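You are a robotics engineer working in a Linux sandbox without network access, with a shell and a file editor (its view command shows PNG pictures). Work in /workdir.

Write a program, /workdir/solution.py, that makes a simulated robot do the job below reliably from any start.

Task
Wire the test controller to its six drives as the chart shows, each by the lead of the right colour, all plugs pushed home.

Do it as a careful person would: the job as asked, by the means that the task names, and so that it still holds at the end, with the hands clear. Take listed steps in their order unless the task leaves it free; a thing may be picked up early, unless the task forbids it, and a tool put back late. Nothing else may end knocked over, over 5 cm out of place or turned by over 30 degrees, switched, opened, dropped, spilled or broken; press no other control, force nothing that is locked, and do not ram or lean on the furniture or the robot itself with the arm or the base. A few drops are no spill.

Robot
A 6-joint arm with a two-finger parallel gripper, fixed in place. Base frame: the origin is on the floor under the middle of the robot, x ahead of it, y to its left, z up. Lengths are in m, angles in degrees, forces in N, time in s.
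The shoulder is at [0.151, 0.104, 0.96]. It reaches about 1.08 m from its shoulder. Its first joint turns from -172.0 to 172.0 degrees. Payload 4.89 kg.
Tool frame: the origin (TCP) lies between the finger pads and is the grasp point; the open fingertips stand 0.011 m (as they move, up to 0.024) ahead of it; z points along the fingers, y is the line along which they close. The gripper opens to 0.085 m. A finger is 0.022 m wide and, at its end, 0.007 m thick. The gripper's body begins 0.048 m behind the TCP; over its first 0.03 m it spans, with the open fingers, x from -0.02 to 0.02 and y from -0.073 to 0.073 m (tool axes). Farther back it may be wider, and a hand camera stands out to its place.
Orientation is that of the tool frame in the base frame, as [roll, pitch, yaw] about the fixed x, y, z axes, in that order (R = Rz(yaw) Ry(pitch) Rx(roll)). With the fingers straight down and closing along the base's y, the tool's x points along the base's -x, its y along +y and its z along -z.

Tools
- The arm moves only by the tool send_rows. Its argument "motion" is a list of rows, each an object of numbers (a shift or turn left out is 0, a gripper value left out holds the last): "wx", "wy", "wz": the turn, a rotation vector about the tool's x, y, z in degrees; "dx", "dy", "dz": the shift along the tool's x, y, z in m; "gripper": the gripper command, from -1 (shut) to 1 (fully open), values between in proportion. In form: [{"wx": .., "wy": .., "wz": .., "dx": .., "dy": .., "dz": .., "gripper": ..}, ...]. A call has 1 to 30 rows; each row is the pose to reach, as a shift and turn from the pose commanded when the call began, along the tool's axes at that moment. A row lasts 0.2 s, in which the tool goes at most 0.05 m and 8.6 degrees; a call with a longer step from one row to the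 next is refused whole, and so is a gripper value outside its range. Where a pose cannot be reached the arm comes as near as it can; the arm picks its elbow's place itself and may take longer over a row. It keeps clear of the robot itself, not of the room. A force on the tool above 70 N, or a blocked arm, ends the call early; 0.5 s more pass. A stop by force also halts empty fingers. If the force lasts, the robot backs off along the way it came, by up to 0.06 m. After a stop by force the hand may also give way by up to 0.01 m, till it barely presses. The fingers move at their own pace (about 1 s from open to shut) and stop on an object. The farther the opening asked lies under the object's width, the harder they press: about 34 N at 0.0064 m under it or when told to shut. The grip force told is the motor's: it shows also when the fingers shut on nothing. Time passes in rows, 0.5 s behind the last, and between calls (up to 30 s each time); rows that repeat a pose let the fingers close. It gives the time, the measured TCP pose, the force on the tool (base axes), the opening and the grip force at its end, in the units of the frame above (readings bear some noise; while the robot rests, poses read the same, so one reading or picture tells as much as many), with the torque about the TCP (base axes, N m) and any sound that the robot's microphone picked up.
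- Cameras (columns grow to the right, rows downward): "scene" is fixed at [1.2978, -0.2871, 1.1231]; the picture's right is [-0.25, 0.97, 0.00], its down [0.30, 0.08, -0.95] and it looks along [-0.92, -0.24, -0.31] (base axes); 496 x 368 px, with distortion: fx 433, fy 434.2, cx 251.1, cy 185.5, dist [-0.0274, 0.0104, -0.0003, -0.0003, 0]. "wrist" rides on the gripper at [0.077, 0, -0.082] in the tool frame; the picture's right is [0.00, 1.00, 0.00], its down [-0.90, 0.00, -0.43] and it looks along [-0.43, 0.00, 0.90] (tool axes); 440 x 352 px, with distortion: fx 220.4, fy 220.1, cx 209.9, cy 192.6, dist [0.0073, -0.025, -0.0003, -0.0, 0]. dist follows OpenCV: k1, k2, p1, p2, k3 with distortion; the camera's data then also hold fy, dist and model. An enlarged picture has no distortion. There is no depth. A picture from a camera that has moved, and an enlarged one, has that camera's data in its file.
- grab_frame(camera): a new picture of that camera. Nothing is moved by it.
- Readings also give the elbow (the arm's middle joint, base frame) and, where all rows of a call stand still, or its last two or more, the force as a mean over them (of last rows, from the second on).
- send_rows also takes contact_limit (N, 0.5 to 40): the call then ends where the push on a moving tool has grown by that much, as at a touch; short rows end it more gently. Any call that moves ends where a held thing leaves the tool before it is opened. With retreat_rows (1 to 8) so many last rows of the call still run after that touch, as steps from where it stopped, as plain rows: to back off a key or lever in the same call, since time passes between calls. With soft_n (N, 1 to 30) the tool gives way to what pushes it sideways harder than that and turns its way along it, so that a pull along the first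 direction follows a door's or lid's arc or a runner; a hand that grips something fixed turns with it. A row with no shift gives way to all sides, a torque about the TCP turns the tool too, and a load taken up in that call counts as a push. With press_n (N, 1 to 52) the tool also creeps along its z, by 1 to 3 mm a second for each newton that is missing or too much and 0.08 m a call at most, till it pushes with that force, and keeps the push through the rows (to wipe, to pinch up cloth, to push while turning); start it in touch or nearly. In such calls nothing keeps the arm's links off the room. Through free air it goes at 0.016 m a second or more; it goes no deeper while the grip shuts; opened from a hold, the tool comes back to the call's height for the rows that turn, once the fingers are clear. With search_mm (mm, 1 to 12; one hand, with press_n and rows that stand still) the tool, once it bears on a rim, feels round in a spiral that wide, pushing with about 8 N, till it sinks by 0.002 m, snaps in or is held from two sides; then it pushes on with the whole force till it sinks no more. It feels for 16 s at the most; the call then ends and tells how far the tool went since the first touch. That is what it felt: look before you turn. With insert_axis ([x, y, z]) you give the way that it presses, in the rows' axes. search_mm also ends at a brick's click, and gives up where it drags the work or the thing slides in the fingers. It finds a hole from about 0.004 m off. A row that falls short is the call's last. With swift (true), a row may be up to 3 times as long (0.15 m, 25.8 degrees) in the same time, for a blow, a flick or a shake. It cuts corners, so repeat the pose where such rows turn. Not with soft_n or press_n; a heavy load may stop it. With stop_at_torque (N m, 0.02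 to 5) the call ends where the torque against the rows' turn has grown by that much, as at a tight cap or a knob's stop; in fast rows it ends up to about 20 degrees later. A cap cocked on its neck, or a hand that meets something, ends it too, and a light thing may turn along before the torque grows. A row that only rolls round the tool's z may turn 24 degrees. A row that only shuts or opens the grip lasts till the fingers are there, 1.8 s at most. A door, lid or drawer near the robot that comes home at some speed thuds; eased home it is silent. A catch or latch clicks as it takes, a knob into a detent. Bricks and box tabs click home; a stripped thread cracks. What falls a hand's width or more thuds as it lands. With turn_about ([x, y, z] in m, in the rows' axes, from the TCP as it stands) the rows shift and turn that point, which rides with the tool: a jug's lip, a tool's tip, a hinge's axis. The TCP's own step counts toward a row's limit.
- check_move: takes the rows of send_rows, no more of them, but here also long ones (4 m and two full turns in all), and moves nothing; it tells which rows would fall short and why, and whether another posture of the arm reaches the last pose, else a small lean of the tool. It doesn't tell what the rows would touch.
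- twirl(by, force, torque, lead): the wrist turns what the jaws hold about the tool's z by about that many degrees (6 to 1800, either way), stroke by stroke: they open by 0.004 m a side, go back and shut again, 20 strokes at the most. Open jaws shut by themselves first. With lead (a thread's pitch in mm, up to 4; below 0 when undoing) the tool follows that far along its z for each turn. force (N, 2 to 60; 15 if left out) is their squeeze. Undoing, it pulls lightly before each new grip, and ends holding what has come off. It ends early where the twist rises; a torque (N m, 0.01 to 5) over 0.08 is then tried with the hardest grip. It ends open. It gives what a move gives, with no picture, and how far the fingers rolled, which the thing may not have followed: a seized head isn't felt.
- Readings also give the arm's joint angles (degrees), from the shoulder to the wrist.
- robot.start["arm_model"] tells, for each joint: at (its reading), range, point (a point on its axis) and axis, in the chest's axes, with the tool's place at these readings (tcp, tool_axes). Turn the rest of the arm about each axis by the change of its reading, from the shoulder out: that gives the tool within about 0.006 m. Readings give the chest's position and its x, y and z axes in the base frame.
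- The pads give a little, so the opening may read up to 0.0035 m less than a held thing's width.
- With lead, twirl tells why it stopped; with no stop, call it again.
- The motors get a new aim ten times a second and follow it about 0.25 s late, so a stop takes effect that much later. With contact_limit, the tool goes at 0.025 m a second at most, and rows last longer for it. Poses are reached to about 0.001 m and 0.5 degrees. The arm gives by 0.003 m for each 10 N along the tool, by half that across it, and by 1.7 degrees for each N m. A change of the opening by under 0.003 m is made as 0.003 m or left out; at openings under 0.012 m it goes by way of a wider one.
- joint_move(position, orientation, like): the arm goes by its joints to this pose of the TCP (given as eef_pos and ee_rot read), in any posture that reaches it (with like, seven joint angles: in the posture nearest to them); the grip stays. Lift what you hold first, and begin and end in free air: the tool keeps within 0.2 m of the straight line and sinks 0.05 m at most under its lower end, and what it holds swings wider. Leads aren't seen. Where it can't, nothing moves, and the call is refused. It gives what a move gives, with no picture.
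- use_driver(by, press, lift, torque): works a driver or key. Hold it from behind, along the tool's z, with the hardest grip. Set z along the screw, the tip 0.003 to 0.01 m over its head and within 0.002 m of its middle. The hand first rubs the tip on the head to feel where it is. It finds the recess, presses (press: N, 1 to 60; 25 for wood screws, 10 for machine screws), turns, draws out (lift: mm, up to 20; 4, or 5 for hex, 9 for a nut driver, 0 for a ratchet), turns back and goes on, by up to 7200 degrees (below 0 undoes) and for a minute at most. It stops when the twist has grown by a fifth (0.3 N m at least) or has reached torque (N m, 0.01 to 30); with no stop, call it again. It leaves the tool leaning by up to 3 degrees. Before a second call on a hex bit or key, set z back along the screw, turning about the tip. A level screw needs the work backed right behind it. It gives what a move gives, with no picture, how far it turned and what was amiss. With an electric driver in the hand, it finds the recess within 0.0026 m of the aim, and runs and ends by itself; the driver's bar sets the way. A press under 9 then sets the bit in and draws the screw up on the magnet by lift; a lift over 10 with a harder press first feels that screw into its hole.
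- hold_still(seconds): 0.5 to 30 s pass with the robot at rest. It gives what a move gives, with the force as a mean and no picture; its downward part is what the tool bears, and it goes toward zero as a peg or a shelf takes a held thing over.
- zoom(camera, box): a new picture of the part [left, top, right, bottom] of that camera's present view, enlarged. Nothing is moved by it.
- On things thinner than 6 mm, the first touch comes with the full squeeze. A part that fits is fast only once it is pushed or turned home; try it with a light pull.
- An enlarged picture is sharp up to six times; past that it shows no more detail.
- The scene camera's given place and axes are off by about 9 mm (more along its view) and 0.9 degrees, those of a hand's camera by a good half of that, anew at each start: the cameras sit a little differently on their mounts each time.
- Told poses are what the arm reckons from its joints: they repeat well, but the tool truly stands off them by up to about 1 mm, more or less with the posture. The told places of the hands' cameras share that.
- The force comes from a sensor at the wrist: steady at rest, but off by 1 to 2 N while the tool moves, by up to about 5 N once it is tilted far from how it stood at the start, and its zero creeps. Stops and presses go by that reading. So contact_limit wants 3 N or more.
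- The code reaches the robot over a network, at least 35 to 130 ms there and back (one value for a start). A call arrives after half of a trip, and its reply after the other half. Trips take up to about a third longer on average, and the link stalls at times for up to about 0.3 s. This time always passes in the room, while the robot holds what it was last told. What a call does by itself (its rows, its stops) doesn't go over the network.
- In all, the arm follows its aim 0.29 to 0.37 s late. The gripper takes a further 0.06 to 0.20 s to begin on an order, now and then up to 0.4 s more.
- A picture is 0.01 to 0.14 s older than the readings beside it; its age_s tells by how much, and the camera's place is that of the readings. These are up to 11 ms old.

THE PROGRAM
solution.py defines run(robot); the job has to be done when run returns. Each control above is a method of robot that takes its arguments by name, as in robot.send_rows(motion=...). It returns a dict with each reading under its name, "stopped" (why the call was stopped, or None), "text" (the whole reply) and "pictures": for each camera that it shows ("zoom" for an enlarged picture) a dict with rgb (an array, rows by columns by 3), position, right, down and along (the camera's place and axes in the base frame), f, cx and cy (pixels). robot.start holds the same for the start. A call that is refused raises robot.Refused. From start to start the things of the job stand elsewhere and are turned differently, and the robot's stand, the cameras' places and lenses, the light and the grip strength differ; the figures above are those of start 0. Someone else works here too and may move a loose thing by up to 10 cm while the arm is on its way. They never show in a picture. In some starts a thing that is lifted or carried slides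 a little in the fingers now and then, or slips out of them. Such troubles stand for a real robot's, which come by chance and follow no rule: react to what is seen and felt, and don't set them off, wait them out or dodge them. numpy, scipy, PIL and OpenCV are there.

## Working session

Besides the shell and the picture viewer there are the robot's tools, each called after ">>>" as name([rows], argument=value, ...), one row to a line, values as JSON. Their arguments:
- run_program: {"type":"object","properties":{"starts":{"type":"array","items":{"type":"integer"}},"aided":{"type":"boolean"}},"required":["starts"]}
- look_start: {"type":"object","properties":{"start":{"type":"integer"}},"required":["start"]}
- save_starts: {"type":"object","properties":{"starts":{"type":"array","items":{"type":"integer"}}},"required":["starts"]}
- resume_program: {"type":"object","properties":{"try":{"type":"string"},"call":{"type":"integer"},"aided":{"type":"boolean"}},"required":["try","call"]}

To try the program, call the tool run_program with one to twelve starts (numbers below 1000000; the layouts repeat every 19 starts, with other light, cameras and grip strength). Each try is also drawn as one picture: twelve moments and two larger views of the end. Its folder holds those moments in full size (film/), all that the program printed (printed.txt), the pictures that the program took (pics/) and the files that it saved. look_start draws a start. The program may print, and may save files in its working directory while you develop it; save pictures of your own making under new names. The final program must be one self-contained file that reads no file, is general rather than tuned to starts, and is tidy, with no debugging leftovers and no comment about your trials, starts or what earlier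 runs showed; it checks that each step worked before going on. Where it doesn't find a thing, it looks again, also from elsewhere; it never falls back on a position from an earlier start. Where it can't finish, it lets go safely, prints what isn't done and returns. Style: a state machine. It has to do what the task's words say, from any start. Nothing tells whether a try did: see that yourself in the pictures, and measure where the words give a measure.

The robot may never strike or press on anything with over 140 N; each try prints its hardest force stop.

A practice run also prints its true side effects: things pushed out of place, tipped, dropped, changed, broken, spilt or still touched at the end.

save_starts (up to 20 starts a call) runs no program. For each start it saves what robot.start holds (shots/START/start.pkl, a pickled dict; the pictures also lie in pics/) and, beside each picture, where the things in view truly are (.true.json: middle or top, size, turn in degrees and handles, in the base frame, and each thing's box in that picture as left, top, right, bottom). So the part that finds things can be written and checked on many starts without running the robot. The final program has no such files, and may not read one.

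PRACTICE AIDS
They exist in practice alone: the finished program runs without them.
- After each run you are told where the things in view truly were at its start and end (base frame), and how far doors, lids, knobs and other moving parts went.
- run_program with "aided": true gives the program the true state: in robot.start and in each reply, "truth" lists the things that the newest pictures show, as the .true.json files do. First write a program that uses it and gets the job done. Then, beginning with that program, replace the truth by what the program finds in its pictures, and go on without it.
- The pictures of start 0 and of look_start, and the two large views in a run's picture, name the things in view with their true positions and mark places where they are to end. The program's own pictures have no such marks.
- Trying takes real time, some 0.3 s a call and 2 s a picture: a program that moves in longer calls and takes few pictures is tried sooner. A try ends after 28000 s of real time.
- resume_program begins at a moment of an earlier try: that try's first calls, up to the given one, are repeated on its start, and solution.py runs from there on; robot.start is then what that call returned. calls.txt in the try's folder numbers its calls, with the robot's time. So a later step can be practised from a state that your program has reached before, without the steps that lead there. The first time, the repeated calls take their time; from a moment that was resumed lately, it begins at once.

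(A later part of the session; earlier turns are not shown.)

```bash
cd /workdir && cat src/d_bench.py src/e_plan.py
```

```text
# ------------------------------------------------------------------------ the bench's top

TRACE_STEP = 0.006


@dataclass
class Socket:
    name: str
    place: np.ndarray
    colour: str = ""        # of the lead that belongs in it
    filled: bool = False
    seen_home: bool = False
    redone: int = 0

    def seated_plug(self, row):
        return Plug(self.colour, self.place - PLUG_SHOULDER * row.inward, row.inward)


def near_plug(points, plug, margin, eye=None):
    """Which of the points lie over a plug, as seen from `eye` or from straight above."""
    ends = np.array([plug.along(PLUG_REAR), plug.along(PLUG_TIP)])
    if eye is not None:
        ends = eye + (ends - eye) * ((points[..., 2].mean() - eye[2]) / (ends[:, 2:] - eye[2]))
    length = np.linalg.norm((ends[1] - ends[0])[:2])
    direction = (ends[1] - ends[0])[:2] / length
    offsets = (points - ends[0])[..., :2]
    along = PLUG_REAR + (offsets @ direction) * (PLUG_TIP - PLUG_REAR) / length
    aside = np.abs(offsets @ [-direction[1], direction[0]])
    radius = np.maximum(plug_radius(along - margin), plug_radius(along + margin))
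    return (along > PLUG_REAR - margin) & (along < PLUG_TIP + margin) & (aside < radius + margin)


class BenchMap:
    """Colour maps of a piece of the bench, laid out on a level grid at the height of a lying plug."""

    def __init__(self, views, grid, step, row, seated, bench):
        self.views, self.grid, self.step, self.row = views, grid, step, row
        self.maps = {kind: np.zeros(grid.shape[:2], np.float32) for kind in (*COLOURS, "bare")}
        self.view_maps = []
        best = np.zeros(grid.shape[:2])
        in_front = row.local(grid)[..., 1] > 0.004
        for view in views:
            maps = colour_maps(view.rgb, bench)
            self.view_maps.append(maps)
            pixels = view.project(grid)
            margin = np.minimum(pixels, np.array(view.rgb.shape[1::-1]) - 1 - pixels).min(axis=-1)
            use = in_front & (margin > best)
            best = np.where(use, margin, best)
            shown = np.ones(grid.shape[:2], bool)
            for plug in seated:
                shown &= ~near_plug(grid, plug, 0.003, view.place)
            for kind, image in self.maps.items():
                image[use] = (view.sample(grid, maps[kind])[0] * shown)[use]
        self.seen = best > 0

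    def plugs(self, colour, least=0.6):
        """What looks like a plug of a colour, the likeliest first; beyond the row's ends it is less likely."""
        plugs = spot_plugs(colour, self.maps[colour], self.grid, self.step, least)
        for plug in plugs:
            plug.score -= 0.3 * (abs(self.row.local(plug.centre)[0]) > 0.45)
        return sorted((plug for plug in plugs if plug.score > least), key=lambda plug: -plug.score)

    def at(self, points, image):
        """Values of an image on the grid at points of the bench."""
        across, down = self.grid[0, 1] - self.grid[0, 0], self.grid[1, 0] - self.grid[0, 0]
        offsets = np.asarray(points) - self.grid[0, 0]
        cells = np.array([offsets @ down, offsets @ across]) / self.step ** 2
        return ndimage.map_coordinates(np.float32(image), cells, order=1)

    def edge_distance(self):
        """How far each cell lies inside the rim of the bench's top."""
        bare = cv2.morphologyEx(np.uint8(self.maps["bare"] > 0.5), cv2.MORPH_OPEN, disc(round(0.008 / self.step)))
        labels, _ = ndimage.label(cv2.dilate(bare, disc(round(0.012 / self.step))))
        top = np.zeros_like(bare)
        if bare.any():
            main = np.uint8(labels == np.bincount(labels[bare > 0]).argmax()) * bare
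            cv2.fillConvexPoly(top, cv2.convexHull(cv2.findNonZero(main)), 1)
        return ndimage.distance_transform_edt(np.pad(top, 1))[1:-1, 1:-1] * self.step

    def lead_mask(self, colour, loose):
        """The cells that show a lead, without the metal of other plugs, which may look white."""
        mask = (self.maps[colour] > 0.5) & (np.abs(self.row.local(self.grid)[..., 0]) < 0.45)
        for plug in loose:
            if colour == "white" != plug.colour:
                mask &= ~near_plug(self.grid, plug, 0.003)
        labels, _ = ndimage.label(mask)
        return mask & (np.bincount(labels.ravel())[labels] * self.step ** 2 > 80e-6)

    def room(self, colour, loose):
        """How far each cell lies from anything but the lead of that colour."""
        own = cv2.dilate(np.uint8(self.lead_mask(colour, loose)), disc(round(0.007 / self.step))) > 0
        for plug in loose:
            if plug.colour == colour:
                own |= near_plug(self.grid, plug, 0.01)
        taken = cv2.morphologyEx(np.uint8((self.maps["bare"] < 0.5) & ~own), cv2.MORPH_OPEN, disc(2))
        return ndimage.distance_transform_edt(taken == 0) * self.step

    def crossings(self, loose):
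        """The pairs of colours (lower, upper) of which the one lead passes under the other."""
        masks = {colour: self.lead_mask(colour, loose) for colour in COLOURS}
        gaps = {colour: (cv2.morphologyEx(np.uint8(mask), cv2.MORPH_CLOSE, disc(round(0.012 / self.step))) > 0) & ~mask
                for colour, mask in masks.items()}
        hidden = {(lower, upper): np.sum(gaps[lower] & masks[upper]) * self.step ** 2
                  for lower, upper in permutations(COLOURS, 2)}
        return {(lower, upper) for (lower, upper), area in hidden.items() if area > 8e-6 + 2 * hidden[upper, lower]}

    def shows(self, plug):
        """How much of a plug's barrel shows its colour, in the view that shows it best."""
        return max(colour_share(view, maps, plug) for view, maps in zip(self.views, self.view_maps))

    def trace_cord(self, colour, start, heading, length):
        """Points along a cord from `start` on, one TRACE_STEP apart; it is followed under what crosses it."""
        image = cv2.GaussianBlur(self.maps[colour], (0, 0), 0.001 / self.step)
        points = [start]
        while len(points) * TRACE_STEP < length:
            for count, spread in ((1, 65), (2, 60), (3, 45), (4, 35), (5, 30)):
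                bends = np.arange(-spread, spread + 1, 5)
                steps = TRACE_STEP * np.array([level(heading + bend) for bend in bends])
                found = self.at(points[-1] + count * steps, image)
                scores = found + 0.5 * self.at(points[-1] + (count + 0.7) * steps, image) - np.abs(bends) / 300
                if found[scores.argmax()] > 0.35:
                    break
            else:
                break
            points += list(points[-1] + np.arange(1, count + 1)[:, None] * steps[scores.argmax()])
            heading += bends[scores.argmax()]
        return np.array(points)

    def slide_along_sight(self, point, height):
        """The place at another height over the bench that is seen in line with `point`."""
        view = min(self.views, key=lambda view: np.linalg.norm(view.project(point) - view.centre))
        return view.on_plane(view.project(point), self.row.point(0, 0, height), UP)


@dataclass
class Grasp:
    cost: float
    axes: np.ndarray
    opening: float
    entry: float            # where along the plug the fingers come down
    hold: float             # where along the plug they shut
    back_out: float         # how far to draw the plug back from under a cord before lifting it


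def hand_points(opening):
    """Points on the hand's outside, in the tool's axes."""
    half = opening / 2
    slices = [(FINGER_TIP, 0.011, half + 0.007), (0.012, 0.011, half + 0.013), (0.0, 0.011, half + 0.014),
              (-0.015, 0.012, half + 0.017), (-0.03, 0.014, half + 0.03), (-0.048, 0.02, 0.062),
              (-0.078, 0.022, 0.068), (-0.09, 0.04, 0.04), (-0.14, 0.04, 0.04)]
    points = [(x * depth, y * width, z) for z, depth, width in slices for x in (-1, 0, 1) for y in (-1, -0.6, 0.6, 1)]
    camera = [(0.077 + x, y, -0.082 + z) for x in (-0.02, 0.03) for y in (-0.025, 0.025) for z in (-0.02, 0.012)]
    return np.array(points + camera)


def hand_clearance(place, axes, opening, row, seated):
    """The least distance of the hand from the row of boxes and, seen from above, from seated plugs."""
    points = row.local(place + hand_points(opening) @ axes.T)
    left, out, up = points.T
    clearance = np.maximum.reduce([out, up - BOX_HEIGHT - 0.004, np.abs(left) - 0.415]).min()
    for plug in seated:
        aside = np.abs(left - row.local(plug.centre)[0]) - PLUG_RADIUS
        behind = out - (PLUG_SHOULDER - PLUG_REAR)
        clearance = min(clearance, np.maximum.reduce([aside, behind, up - PORT_HEIGHT - PLUG_RADIUS]).min())
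    return clearance


def grasp_place(point, axes, opening, row, floor=0.0015, deepest=0.0075):
    """The TCP's place with the fingertips round `point`, as deep as the bench allows."""
    corners = np.array([(x * FINGER_HALF_WIDTH, y * (opening / 2 + FINGER_THICKNESS), 0)
                        for x in (-1, 1) for y in (-1, 1)]) @ axes.T
    room = (point[2] + corners[:, 2].min() - row.origin[2] - floor) / -axes[2, 2]
    return point + (min(room, deepest) - FINGER_TIP) * axes[:, 2]


def grasp_axes(arm, plug, row, seated):
    """Ways to hold the hand over a plug within reach and clear of the boxes, with their cost."""
    heading = heading_of(plug.axis)
    slope = float(np.clip(np.degrees(np.arcsin(plug.axis[2])), -25, 25))
    slope = slope if abs(slope) > 8 else 0.0
    leans = [(abs(pitch) * (1 if pitch > 0 else 3) + 2.5 * abs(roll) + 2 * abs(spin), spin, pitch, roll)
             for spin in (0, -9, 9) for pitch in (0, 6, 12, 18, 24, 30, -6, -12) for roll in range(-24, 25, 6)]
    for cost, spin, pitch, roll in sorted(leans):
        axes = hand_axes(heading + spin, slope + pitch, roll)
        place = grasp_place(plug.centre, axes, 0.024, row)
        if hand_clearance(place, axes, 0.024, row, seated) > 0.002 and arm.reaches(place, axes) \
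                and arm.reaches(place - 0.06 * axes[:, 2], axes):
            return axes, cost / 60
    return None, np.inf


def plan_grasp(arm, plug, bench_map, others, row, seated, failed_entries=()):
    """The least troublesome way to take a plug, or None.

    What lies over the plug or against it is swept aside: the open fingers come down farther off and slide along.
    """
    axes, lean_cost = grasp_axes(arm, plug, row, seated)
    if axes is None:
        return None
    step = 0.001
    ahead = level(heading_of(plug.axis))
    grid = patch(plug.centre, ahead, np.cross(UP, ahead), 0.07, 0.03, step)
    along, aside = np.meshgrid(np.arange(-70, 71) * step, np.abs(np.arange(-30, 31)) * step)
    radius = plug_radius(along)
    own = (aside < radius + 0.0025) & (along < PLUG_TIP + 0.003) | near_plug(grid, plug, 0.003)
    low, high = np.zeros(own.shape, bool), np.zeros(own.shape, bool)
    for colour in COLOURS:
        cord = bench_map.at(grid, bench_map.maps[colour]) > 0.5
        if colour == plug.colour:
            low |= cord & ~own
            continue
        on_top = cord & (aside < radius - 0.001) & (along > PLUG_REAR)
        if colour == "white":
            cord = cv2.morphologyEx(np.uint8(cord), cv2.MORPH_OPEN, disc(1)) > 0
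            on_top &= cord & (along < BARREL_FRONT - 0.002)
            cord &= ~own | on_top
        hanging = [np.linalg.norm((grid - other.along(PLUG_REAR))[..., :2], axis=-1) < 0.075
                   for other in seated if other.colour == colour]
        low |= cord
        high |= cord & (on_top.sum() > 12 or np.any(hanging, axis=0))
    solid = np.any([near_plug(grid, other, 0.0005) for other in others] + [np.zeros(own.shape, bool)], axis=0)
    covering = high & (aside < 0.012)
    grasps = []
    for opening in (0.027, 0.022):
        between = aside < opening / 2
        fingers = ~between & (aside < opening / 2 + 0.011)
        for hold in (0.0, -0.004, -0.008):
            for entry in hold + np.arange(-48, 57, 4) * step:
                landing = np.abs(along - entry) < 0.0125
                swept = (along > min(entry, hold) - 0.0125) & (along < max(entry, hold) + 0.0125)
                in_front = along[covering & (along > entry) & (along < PLUG_TIP + 0.004)]
                cost = (lean_cost + 0.2 * (opening < 0.025) + 50 * abs(hold) + 22 * abs(entry - hold)
                        + min(np.sum(high & between & landing) / 12, 4) + np.sum(high & fingers & landing) / 200
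                        + np.sum(low & (between | fingers) & swept) / 400
                        + min(np.sum(solid & (between | fingers) & landing) / 10, 5)
                        + min(np.sum(solid & (between | fingers) & swept) / 150, 1)
                        + sum(2 * (abs(entry - failed) < 0.015) for failed in failed_entries))
                back_out = PLUG_TIP + 0.008 - max(in_front.min(), hold + 0.011) if len(in_front) else 0.0
                grasps.append(Grasp(cost, axes, opening, entry, hold, back_out))
    for grasp in sorted(grasps, key=lambda grasp: grasp.cost):
        place = grasp_place(plug.along(grasp.entry), axes, grasp.opening, row)
        if hand_clearance(place, axes, grasp.opening, row, seated) > 0.002 and arm.reaches(place, axes):
            return grasp
    return None


# ---------------------------------------------------------------------- the order of the work

SET_ASIDE_OUT = 0.205       # this far from the row, a plug is clear of the cords that hang between sockets


def under_drape(plug, ends, row):
    """Whether a cord between the sockets `ends` comes to lie over a plug, or to shut it in."""
    low, high = sorted(row.local(end.place)[0] for end in ends)
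    left, out, _ = row.local([plug.along(PLUG_SHOULDER), plug.along(PLUG_REAR)]).T
    inset = np.minimum(high - left, left - low)
    return bool(np.any((inset > -0.03) & (out < np.clip(0.09 + 0.75 * inset, 0.09, 0.16))))


def order_costs(free_plugs, leads, crossings, row):
    """For each lead, the least trouble in wiring all of them if it goes first.

    It is trouble if an earlier lead covers a later one's plugs, or is pulled from under a later one.
    """
    covered = {(colour, other): np.array([under_drape(plug, leads[other], row) for plug in plugs], bool)
               for colour, plugs in free_plugs.items() for other in free_plugs}
    costs = {}
    for order in permutations(free_plugs):
        cost = 0.0
        for index, colour in enumerate(order):
            hidden = np.any([covered[colour, other] for other in order[:index]], axis=0)
            cost += 1.0 if np.all(hidden) else 0.25 * np.any(hidden)
            cost += 0.6 * any((colour, other) in crossings for other in order[index + 1:])
        costs[order[0]] = min(cost, costs.get(order[0], np.inf))
    return costs


def crowding(bench_map, room, edges, centres, axes):
    """A cost for plugs that lie at `centres`: of being near other things or near the rim of the bench."""
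    body = centres[:, None] + np.array([-0.04, -0.02, 0.0, 0.02, 0.035])[:, None] * axes[:, None]
    return (np.maximum(0.05 - bench_map.at(body, room).min(axis=1), 0) / 0.025) ** 2 / 2 \
        + (np.maximum(0.085 - bench_map.at(centres, edges), 0) / 0.015) ** 2 / 2


def spots_on_bench(row):
    left, out = np.meshgrid(np.arange(-0.42, 0.421, 0.01), np.arange(0.1, 0.231, 0.01))
    return row.origin + np.column_stack([left.ravel(), out.ravel(), np.full(left.size, PLUG_RADIUS)]) @ row.axes


def plan_landing(arm, ends, bench_map, room, edges, row):
    """Which socket of a lead to fill first and where its other plug is to lie then, with the cost of that."""
    spots = spots_on_bench(row)
    left, out, _ = row.local(spots).T
    plans = []
    for first, second in permutations(ends):
        away = (spots - first.seated_plug(row).centre) * [1, 1, 0]
        span = np.linalg.norm(away, axis=1)
        costs = (crowding(bench_map, room, edges, spots, unit(away)) + 8 * np.abs(0.33 - span) + 100 * (span > 0.34)
                 + 100 * (away @ (second.place - first.place) <= 0) + 15 * np.maximum(0.19 - out, 0)
                 + 15 * np.maximum(np.abs(left) - 0.28, 0))
        for index in np.argsort(costs)[:40:4]:
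            axes = hand_axes(heading_of(away[index]))
            joints = arm.solve(spots[index] + 0.02 * UP, axes)
            awkward = 1.5 if joints is None else max(abs(np.degrees(joints[5])) - 140, 0) / 30
            plans.append((costs[index] + awkward, first, spots[index]))
    return min(plans, key=lambda plan: plan[0])


def nearness_to_mates(places, mates, row):
    """A cost for a plug at `places`: of lying so near its lead's other plug that the two may roll together."""
    left = row.local(places)[:, 0]
    return sum(50 * np.maximum(0.045 - np.abs(left - row.local(mate.centre)[0]), 0) for mate in mates)


def plan_resting_place(plug, anchor, mates, bench_map, room, edges, row):
    """Where to lay a plug down well out from the row, near its present place and within its cord's reach."""
    spots = spots_on_bench(row)
    left, out, _ = row.local(spots).T
    costs = (crowding(bench_map, room, edges, spots, np.tile(row.inward, (len(spots), 1)))
             + 60 * np.abs(SET_ASIDE_OUT - out) + 15 * np.abs(left - row.local(plug.along(-0.04))[0])
             + nearness_to_mates(spots, mates, row))
    if anchor is not None:
        costs += 100 * np.maximum(np.linalg.norm(spots - anchor, axis=1) - 0.3, 0)
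    return spots[costs.argmin()]


def cord_to_plug(bench_map, colour, plug, anchor, loose, row):
    """Points along a lead's cord toward a plug that is hard to take, and how much lead is left at each.

    If the plug isn't seen, the cord is followed from its seated end, or else from its outermost bend.
    """
    if plug is not None:
        points = bench_map.trace_cord(colour, plug.along(PLUG_REAR), heading_of(-plug.axis), 0.2)
        return points[::-1], (np.arange(len(points)) * TRACE_STEP - PLUG_REAR)[::-1]
    if anchor is not None:
        start = bench_map.slide_along_sight(anchor, PLUG_RADIUS)
        heading, length = row.heading + 180, CORD_LENGTH
    else:
        cells = bench_map.grid[bench_map.lead_mask(colour, loose)]
        if not len(cells):
            return np.zeros((0, 3)), np.zeros(0)
        start = cells[row.local(cells)[:, 1].argmax()]
        heading, length = row.heading + 90, CORD_LENGTH / 2
    points = bench_map.trace_cord(colour, start, heading, length)
    return points, length - np.arange(len(points)) * TRACE_STEP - PLUG_REAR


def plan_cord_grasp(arm, points, tails, bench_map, edges, row, seated, failed_places):
    """Where and how to pinch a cord near its plug: an index into `points` and the hand's axes, or None."""
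    options = []
    for index in range(2, len(points) - 2):
        point, ahead = points[index], unit(points[index + 2] - points[index - 2])
        if tails[index] < 0.045 or row.local(point)[1] < 0.03 or bench_map.at([point], edges)[0] < 0.012:
            continue
        under_fingers = patch(point, ahead, np.cross(UP, ahead), 0.014, 0.022, 0.002)
        under_fingers = under_fingers[np.abs(np.arange(-11, 12)) > 3].reshape(-1, 3)
        clutter = np.mean(sum(bench_map.at(under_fingers, bench_map.maps[colour]) for colour in COLOURS))
        bend = np.linalg.norm(points[index + 2] + points[index - 2] - 2 * point) / TRACE_STEP
        hanging = any(np.linalg.norm(point - plug.along(PLUG_REAR)) < 0.08 for plug in seated)
        tried = sum(np.linalg.norm((point - place)[:2]) < 0.02 for place in failed_places)
        options.append((8 * clutter + bend + 10 * abs(tails[index] - 0.065) + hanging + tried, index, ahead))
    for _, index, ahead in sorted(options, key=lambda option: option[0])[:12]:
        point = bench_map.slide_along_sight(points[index], CORD_RADIUS)
        ways = [grasp_axes(arm, Plug("", point, sign * ahead), row, seated) for sign in (1, -1)]
        axes, _ = min(ways, key=lambda way: way[1])
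        if axes is not None:
            return index, axes
    return None


def plan_drag(hold, tail, end, anchor, mates, bench_map, room, edges, row):
    """Where to draw a cord that is held at `hold`, so that its plug trails from `end` to a free place."""
    spots = spots_on_bench(row)
    back = end - spots
    distance = np.linalg.norm(back, axis=1)
    places = spots + back * np.minimum(tail / distance, 1)[:, None]
    costs = (crowding(bench_map, room, edges, places, unit(back)) + nearness_to_mates(places, mates, row)
             + 25 * np.abs(SET_ASIDE_OUT - row.local(places)[:, 1]) + 5 * np.linalg.norm(spots - hold, axis=1)
             + 200 * np.maximum(0.05 - (distance - tail), 0))
    if anchor is not None:
        slack = max(CORD_LENGTH - tail - 0.01, np.linalg.norm(hold - anchor))
        costs += 1000 * np.maximum(np.linalg.norm(spots - anchor, axis=1) - slack, 0)
    return spots[costs.argmin()]
```

```bash
cd /workdir && cat src/c_plug.py; cat lg.py; cat seg.sh; cat mkres.py; cat ov.py
```

```text
# ----------------------------------------------------------------------------------- colours

# Hue range and least saturation of each lead, once the bench's own colour is divided out.
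HUES = {"red": (-14, 10.5, 0.46), "orange": (10.5, 29, 0.48), "yellow": (29, 62, 0.46),
        "green": (85, 178, 0.27), "purple": (255, 330, 0.3)}
COLOURS = (*HUES, "white")


def ramp(values, middle, width):
    return np.clip((values - middle) / width + 0.5, 0, 1).astype(np.float32)


def bench_colour(rgb, otherwise):
    pixels = rgb[::3, ::3].reshape(-1, 3).astype(np.float32)
    red, green, blue = pixels.T
    bluish = (blue > 1.08 * red) & (blue > 0.97 * green) & (green > 1.03 * red) & (blue > 70) & (blue < 1.6 * red)
    return np.median(pixels[bluish], axis=0) if bluish.mean() > 0.02 else otherwise


def colour_maps(rgb, bench):
    """For each lead's colour and for the bare bench, how much each pixel looks like it (0 to 1)."""
    relative = cv2.GaussianBlur(rgb.astype(np.float32), (0, 0), 0.5) / np.float32(bench_colour(rgb, bench))
    hue, saturation, value = cv2.split(cv2.cvtColor(relative, cv2.COLOR_RGB2HSV))
    hue = (hue + 25) % 360 - 25
    maps = {name: ramp(saturation, least, 0.18) * ramp(value, 0.3, 0.2) * ((hue > low) & (hue <= high))
            for name, (low, high, least) in HUES.items()}
    neutral = ramp(relative[..., 0] / np.maximum(relative[..., 2], 0.01), 1.1, 0.08) * ramp(-saturation, -0.4, 0.08)
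    maps["white"] = neutral * ramp(relative[..., 1], 1.05, 0.35) * (hue < 70)
    _, saturation, value = cv2.split(cv2.cvtColor(cv2.GaussianBlur(relative, (0, 0), 1.2), cv2.COLOR_RGB2HSV))
    maps["bare"] = np.float32((saturation < 0.13) & (value > 0.55))
    return maps


# ------------------------------------------------------------------------------------- plugs

# A plug's corners from the cord to the tip: distance along its axis from the barrel's middle, radius.
PLUG_PROFILE = 0.001 * np.array([(-22, 2), (-22, 3.4), (-12, 5.1), (-12, 6.6), (-10.6, 8), (10.6, 8), (12, 7),
                                 (12.6, 8), (19.2, 8), (20, 7.2), (20, 4.5), (31, 4.5), (32, 3.5), (32, 0)])
PLUG_REAR, BARREL_REAR, BARREL_FRONT, PLUG_SHOULDER, PLUG_TIP = -0.022, -0.012, 0.012, 0.020, 0.032
PLUG_RINGS = PLUG_PROFILE[[4, 7]]
PLUG_RADIUS = 0.008
CORD_RADIUS = 0.002
CORD_LENGTH = 0.35


@dataclass
class Plug:
    colour: str
    centre: np.ndarray      # the middle of the barrel
    axis: np.ndarray        # toward the tip
    score: float = 0.0

    def along(self, distance):
        return self.centre + distance * self.axis


def plug_radius(along):
    return np.interp(along, PLUG_PROFILE[:, 0] + 1e-7 * np.arange(len(PLUG_PROFILE)), PLUG_PROFILE[:, 1],
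                     left=CORD_RADIUS, right=0.0)


def plug_outline(centre, axis, eye):
    """Points of a plug's outline as seen from `eye`, and their outward normals."""
    eye_along = (eye - centre) @ axis
    toward = eye - centre - eye_along * axis
    distance = np.linalg.norm(toward)
    toward = toward / distance
    side = np.cross(axis, toward)
    edges = np.diff(PLUG_PROFILE, axis=0)
    tilts = np.arctan2(-edges[:, 1], edges[:, 0])
    samples = []
    for (start, radius), (length, growth), tilt in zip(PLUG_PROFILE, edges, tilts):
        if length > 0.004:
            share = np.linspace(0.08, 0.92, round(length / 0.0015))
            along, radii = start + share * length, radius + share * growth
            cosine = np.clip((radii - np.tan(tilt) * (eye_along - along)) / distance, -1, 1)
            samples.append(np.column_stack([along, radii, np.arccos(cosine), np.full(len(share), tilt)]))
    for (along, radius), before, after in zip(PLUG_PROFILE[1:], tilts, tilts[1:]):
        count = round(np.pi * radius / 0.001)
        angles = (np.arange(count) + 0.5) * np.pi / count
        tilt = np.arctan((radius - distance * np.cos(angles)) / (eye_along - along + 1e-9))
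        corner = np.column_stack([np.full(count, along), np.full(count, radius), angles, tilt])
        samples.append(corner[(tilt >= before) & (tilt <= after)])
    samples = np.vstack(samples)
    along, radius, angle, tilt = np.vstack([samples, samples * [1, 1, -1, 1]]).T[..., None]
    outward = np.cos(angle) * toward + np.sin(angle) * side
    points = centre + along * axis + radius * outward
    normals = np.cos(tilt) * outward + np.sin(tilt) * axis
    sight = points[:, None] - centre + unit(eye - points)[:, None] * np.arange(0.001, 0.02, 0.001)[:, None]
    depth = sight @ axis
    hidden = np.linalg.norm(sight - depth[..., None] * axis, axis=-1) < plug_radius(depth) - 0.00015
    visible = ~hidden.any(axis=1)
    return points[visible], normals[visible]


def held_outline(centre, axis, eye):
    """The outline of a plug between the pads: they hide its flanks, but its rings show from so near."""
    points, normals = plug_outline(centre, axis, eye)
    side = unit(np.cross(axis, eye - centre))
    angles = np.radians(np.arange(-50, 51, 7))[:, None]
    arc = np.cos(angles) * np.cross(side, axis) + np.sin(angles) * side
    for along, radius in PLUG_RINGS:
        ring = centre + along * axis + radius * arc
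        points = np.vstack([points, ring])
        normals = np.vstack([normals, unit(np.cross(np.cross(axis, arc), eye - ring))])
    shown = np.abs((points - centre) @ side) < 0.0068
    return points[shown], normals[shown]


def find_edges(view, points, normals, reach):
    """How far along its normal each outline point finds an edge in the picture, and how clear it is."""
    pixel = np.linalg.norm(points.mean(axis=0) - view.place) / view.focal[0]
    step = pixel / 2
    offsets = np.arange(-round(reach / step) - 3, round(reach / step) + 4) * step
    tangents = np.cross(normals, unit(points - view.place))
    lines = points[:, None] + offsets[:, None] * normals[:, None]
    image = np.sqrt(view.rgb.astype(np.float32) + 20)
    colours = np.mean([view.sample(lines + shift * pixel * tangents[:, None], image)[0] for shift in (-1, 0, 1)], 0)
    slope = np.linalg.norm(ndimage.gaussian_filter1d(colours, 1.6, axis=1, order=1), axis=-1)
    weighted = slope * np.exp(-0.5 * (offsets / (0.8 * reach)) ** 2)
    weighted[:, 1:-1] *= (slope[:, 1:-1] >= slope[:, :-2]) & (slope[:, 1:-1] >= slope[:, 2:])
    best = weighted[:, 2:-2].argmax(axis=1) + 2
    before, peak, after = (slope[np.arange(len(points)), best + k] for k in (-1, 0, 1))
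    found = offsets[best] + step * np.clip(0.5 * (before - after) / np.minimum(before - 2 * peak + after, -1e-9), -1, 1)
    clear = np.clip(weighted[np.arange(len(points)), best] / 0.3, 0, 1)
    return found, clear * view.inside(view.project(points), 3)


def fit_plug(views, plug, frame, spread, reaches=(0.003, 0.002, 0.0012, 0.0008, 0.0006), outline=plug_outline):
    """Refine a plug on the edges in `views`; its score becomes the share of its outline that fits.

    `spread` tells how far the pose may be off: three shifts and three turns along the columns of `frame`.
    """
    change = np.zeros(6)
    centre, axis = plug.centre, plug.axis
    for reach in reaches:
        slopes, misses, clears = [], [], []
        for view in views:
            points, normals = outline(centre, axis, view.place)
            found, clear = find_edges(view, points, normals, reach)
            slopes.append(np.hstack([normals @ frame, np.cross(points - centre, normals) @ frame]))
            misses.append(found)
            clears.append(clear)
        slopes, misses, clears = np.vstack(slopes), np.concatenate(misses), np.concatenate(clears)
        step, left, tolerance = np.zeros(6), misses, max(0.4 * reach, 0.0002)
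        for _ in range(6):
            weights = clears / (1 + (left / tolerance) ** 2) ** 2 / (3 * tolerance) ** 2
            normal = slopes.T @ (slopes * weights[:, None]) + np.diag(1 / spread ** 2)
            step = np.linalg.solve(normal, slopes.T @ (weights * misses) - change / spread ** 2)
            left = misses - slopes @ step
        change += step
        centre, axis = centre + frame @ step[:3], turn(frame @ step[3:]) @ axis
    return Plug(plug.colour, centre, axis, float(np.mean((np.abs(left) < 0.0004) * (clears > 0.3))))


def fit_lying_plug(view, plug):
    """Refine a plug that was spotted; if it fits badly, it is also tried the other way round."""
    frame, spread = hand_axes(heading_of(plug.axis)), np.array([0.004, 0.004, 0.003, 0.01, 0.1, 0.15])
    best = fit_plug([view], plug, frame, spread)
    if best.score < 0.65:
        for shift in (0.0, 0.004, 0.008):
            turned = fit_plug([view], Plug(plug.colour, plug.along(shift), -plug.axis), frame, spread)
            best = turned if turned.score > best.score + 0.12 else best
    return best


def fit_held_plug(view, expected, hand):
    """The plug between the fingers; it is sought farther afield if it isn't as expected."""
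    spread = np.array([0.004, 0.0015, 0.004, 0.01, 0.2, 0.015])
    best = fit_plug([view], expected, hand, spread, outline=held_outline)
    if best.score < 0.72:
        for along, down, pitch in product((0, -0.005, 0.005, -0.01, 0.01), (0, -0.005, 0.005), (0, -0.3, 0.3)):
            start = Plug(expected.colour, expected.along(along) + down * hand[:, 2],
                         turn(pitch * hand[:, 1]) @ expected.axis)
            found = fit_plug([view], start, hand, spread, outline=held_outline)
            best = found if found.score > best.score + 0.03 else best
    return best


def colour_share(view, maps, plug):
    """How much of a plug's barrel shows its colour."""
    points = patch(plug.centre, plug.axis, unit(np.cross(UP, plug.axis)), 0.008, 0.004, 0.001)
    return float(np.mean(np.prod(view.sample(points, maps[plug.colour]), axis=0)))


def seated_outline(centre, axis, eye):
    """The outline of a plug whose pin is in a socket."""
    points, normals = plug_outline(centre, axis, eye)
    shown = (points - centre) @ axis < PLUG_SHOULDER - 0.001
    return points[shown], normals[shown]


def fit_seated_plug(view, bench, home):
    """The plug that sits in a socket, at `home` or standing out from it; None if there is none of its colour."""
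    frame, spread = hand_axes(heading_of(home.axis)), np.array([0.004, 0.002, 0.0005, 0.01, 0.02, 0.03])
    fits = [fit_plug([view], Plug(home.colour, home.along(-out), home.axis), frame, spread, outline=seated_outline)
            for out in (0.0, 0.0025, 0.005, 0.0075, 0.01)]
    best = max(fits, key=lambda fit: fit.score)
    print("  seated", home.colour, round(1000 * (home.centre - best.centre) @ home.axis, 1), round(best.score, 2), round(colour_share(view, colour_maps(view.rgb, bench), best), 2))  # DEV
    return best if best.score > 0.4 and colour_share(view, colour_maps(view.rgb, bench), best) > 0.3 else None


def plug_pattern(colour, heading, step):
    """Weights that sum a colour map to about 1 over a plug that lies along `heading`, and less elsewhere."""
    reach = round(0.04 / step)
    rows, columns = np.mgrid[-reach:reach + 1, -reach:reach + 1] * step
    along = columns * np.cos(heading) + rows * np.sin(heading)
    aside = np.abs(rows * np.cos(heading) - columns * np.sin(heading))

    def part(rear, front, inner, outer):
        mask = ramp(along, rear, step) * ramp(-along, -front, step) * ramp(-aside, -outer, step)
        mask = mask * ramp(aside, inner, step) if inner else mask
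        return mask / mask.sum()

    pattern = (0.7 * part(-0.011, 0.011, 0, 0.007) + 0.2 * part(-0.021, -0.013, 0, 0.0035)
               + 0.1 * part(-0.028, -0.023, 0, 0.0018)
               - 0.5 * part(-0.012, 0.016, 0.0105, 0.0135) - 0.25 * part(-0.026, -0.016, 0.0065, 0.0105))
    if colour == "white":
        return pattern - 0.15 * part(0.034, 0.039, 0, 0.004)
    return pattern - 0.4 * part(0.015, 0.03, 0, 0.005)


def spot_plugs(colour, image, grid, step, least=0.45):
    """Plugs lying flat in a colour map that is laid out on the level `grid`, the clearest first."""
    thick = cv2.blur(image, (round(0.011 / step) | 1,) * 2)
    seeds = np.argwhere((thick > 0.55) & (thick == ndimage.maximum_filter(thick, round(0.012 / step) | 1)))
    across, down = unit(grid[0, 1] - grid[0, 0]), unit(grid[1, 0] - grid[0, 0])
    headings = np.radians(np.arange(0, 360, 10))
    patterns = [plug_pattern(colour, heading, step) for heading in headings]
    slack = round(0.012 / step)
    pad = len(patterns[0]) // 2 + slack
    padded = np.pad(image, pad)
    plugs, tried = [], []
    for seed in seeds:
        if any(np.linalg.norm(seed - other) * step < 0.008 for other in tried) or len(tried) > 40:
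            continue
        tried.append(seed)
        window = padded[seed[0]:seed[0] + 2 * pad + 1, seed[1]:seed[1] + 2 * pad + 1]
        scores = np.array([cv2.matchTemplate(window, pattern, cv2.TM_CCORR) for pattern in patterns])
        k, i, j = np.unravel_index(scores.argmax(), scores.shape)
        centre = grid[tuple(seed)] + step * ((j - slack) * across + (i - slack) * down)
        axis = np.cos(headings[k]) * across + np.sin(headings[k]) * down
        plugs.append(Plug(colour, centre, axis, float(scores.max())))
    kept = []
    for plug in sorted(plugs, key=lambda plug: -plug.score):
        if plug.score > least and all(np.linalg.norm(plug.centre - other.centre) > 0.0145 for other in kept):
            kept.append(plug)
    return kept
import sys,re,glob
d=glob.glob(f'/workdir/runs/{sys.argv[1]}*')[0]
n=0; out=[]; cur=''
for l in open(d+'/log.txt'):
    l=l.rstrip()
    m=re.match(r'   #(\d+)',l)
    if m:
        n=int(m.group(1))
        h=re.search(r"heard[^']*",l)
        if h: cur+=' <%s>'%h.group(0)[7:]
        continue
    if l.startswith(('state','  loose','  seated','  hole','  held','  miss','Row','  order')): continue
    l=l.replace('np.float64','').replace("'",'')
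    l=re.sub(r'\s+',' ',l)
    if l.startswith(' chose'): out.append(cur); cur='#%d'%n
    if l.startswith(' plug'): l=' p'+' '.join(l.split()[-2:])
    if l.startswith(' grasp'): l=' g'+','.join(re.findall(r': \(?([-\d.]+)',l)).replace(',0.027,0.0,0.0,0.0','')
    l=l.replace(' 0.008]',']').replace('depth ','d').replace('chose ','').replace('drive ','dr.')
    l=re.sub(r'(\d\.\d{4})\d+',r'\1',l)
    cur+=l if l.startswith(' ') else ' !! #%d '%n+l
out.append(cur); print('\n'.join(out))
awk -v a="#$2 " -v b="#$3 " 'index($0,a)==4{p=1} p{print} index($0,b)==4{exit}' /workdir/runs/$1*/log.txt | grep -v "^  loose\|^  order" | sed 's/array//g; s/np.float64//g; s/the force on the tool changed by as much as was aske/LIMIT/; s/stopped in row/row/' | cut -c1-${4:-260}
"""mkres.py RUN 'python code run before'  -> solution.py that resumes RUN at a survey"""
from ov import *
import base64
run=sys.argv[1]; r=load(run); row,fix=calib(run)
st=dict(r[0][2]); st['pictures']={'wrist':dict(st['pictures']['wrist'],rgb=None)}; shape=r[0][2]['pictures']['wrist']['rgb'].shape
v=pic(r,surveys(run)[0][0])['rgb']; bench=bench_colour(v,None)
blob=base64.b64encode(pickle.dumps((st,shape,row.origin.tolist(),row.heading,fix.tolist(),bench.tolist()),2)).decode()
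extra=sys.argv[2] if len(sys.argv)>2 else 'job.run(job.survey)'
src=''.join(open(f).read() for f in SRC)
src+=f'''
def run(robot):
    import pickle, base64
    st,shape,o,h,fix,bench=pickle.loads(base64.b64decode({blob!r}))
    st['pictures']['wrist']['rgb']=np.zeros(shape,np.uint8)
    now=robot.start; robot.start=st
    job=Job(robot); arm=job.arm
    arm.rest(); arm.fix=np.array(fix); row=job.row=Row(np.array(o),h); job.bench=np.array(bench)
    print(job.row, arm.fix, 0.0)
    for name,off,colour,left in zip("ABCDEF",PORT_OFFSETS,("red","orange","green","purple","yellow","white"),(0.37,-0.2,0.285,-0.285,0.2,-0.37)):
        job.sockets+=[Socket("port "+name,row.point(off,0,PORT_HEIGHT),colour),Socket("the drive for port "+name,row.point(left,0,PORT_HEIGHT),colour)]
'''+''.join('    '+l+'\n' for l in extra.split('\n'))
open('solution.py','w').write(src+open('src/z_dev.py').read())
"""ov.py run [first last]: ortho views of every survey"""
from off import *
import re
def calib(run):
    d=glob.glob(f'/workdir/runs/{run}*')[0]
    l=[x for x in open(d+'/log.txt') if x.startswith('Row')][0]
    v=list(map(float,re.findall(r'-?\d+\.\d*(?:e-?\d+)?',l.replace('float64',''))))
    return Row(np.array(v[:3]),v[3]),np.array(v[4:10])
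def surveys(run):
    d=glob.glob(f'/workdir/runs/{run}*')[0]; out=[]; on=False
    for l in open(d+'/log.txt'):
        if l.startswith('state'):
            on=l.split()[1]=='survey'
            if on: out.append([])
        m=re.match(r'   #(\d+) (zoom|grab)',l)
        if on and m: out[-1].append(int(m.group(1)))
    return [o for o in out if o]
def ortho(r,ids,row,fix,h=0.008,step=0.001):
    grid = patch(row.point(0, 0.14, h), -row.left, -row.inward, 0.47, 0.17, step)
    best=np.full(grid.shape[:2],-1e9); rgb=np.zeros(grid.shape,np.uint8)
    for i in ids:
        v=View(pic(r,i),fix); px=v.project(grid)
        m=np.minimum(px,np.array(v.rgb.shape[1::-1])-1-px).min(-1); u=m>best; best=np.maximum(m,best)
        rgb[u]=v.sample(grid)[0][u]
    return rgb
if __name__=='__main__':
    run=sys.argv[1]; r=load(run); row,fix=calib(run); S=surveys(run)
    sel=eval(sys.argv[2]) if len(sys.argv)>2 else range(len(S))
    S=[S[i] for i in sel]
    show([ortho(r,s[:2],row,fix) for s in S],3 if len(S)>4 else 2,0.55 if len(S)>4 else 0.85,[s[1] for s in S])
```

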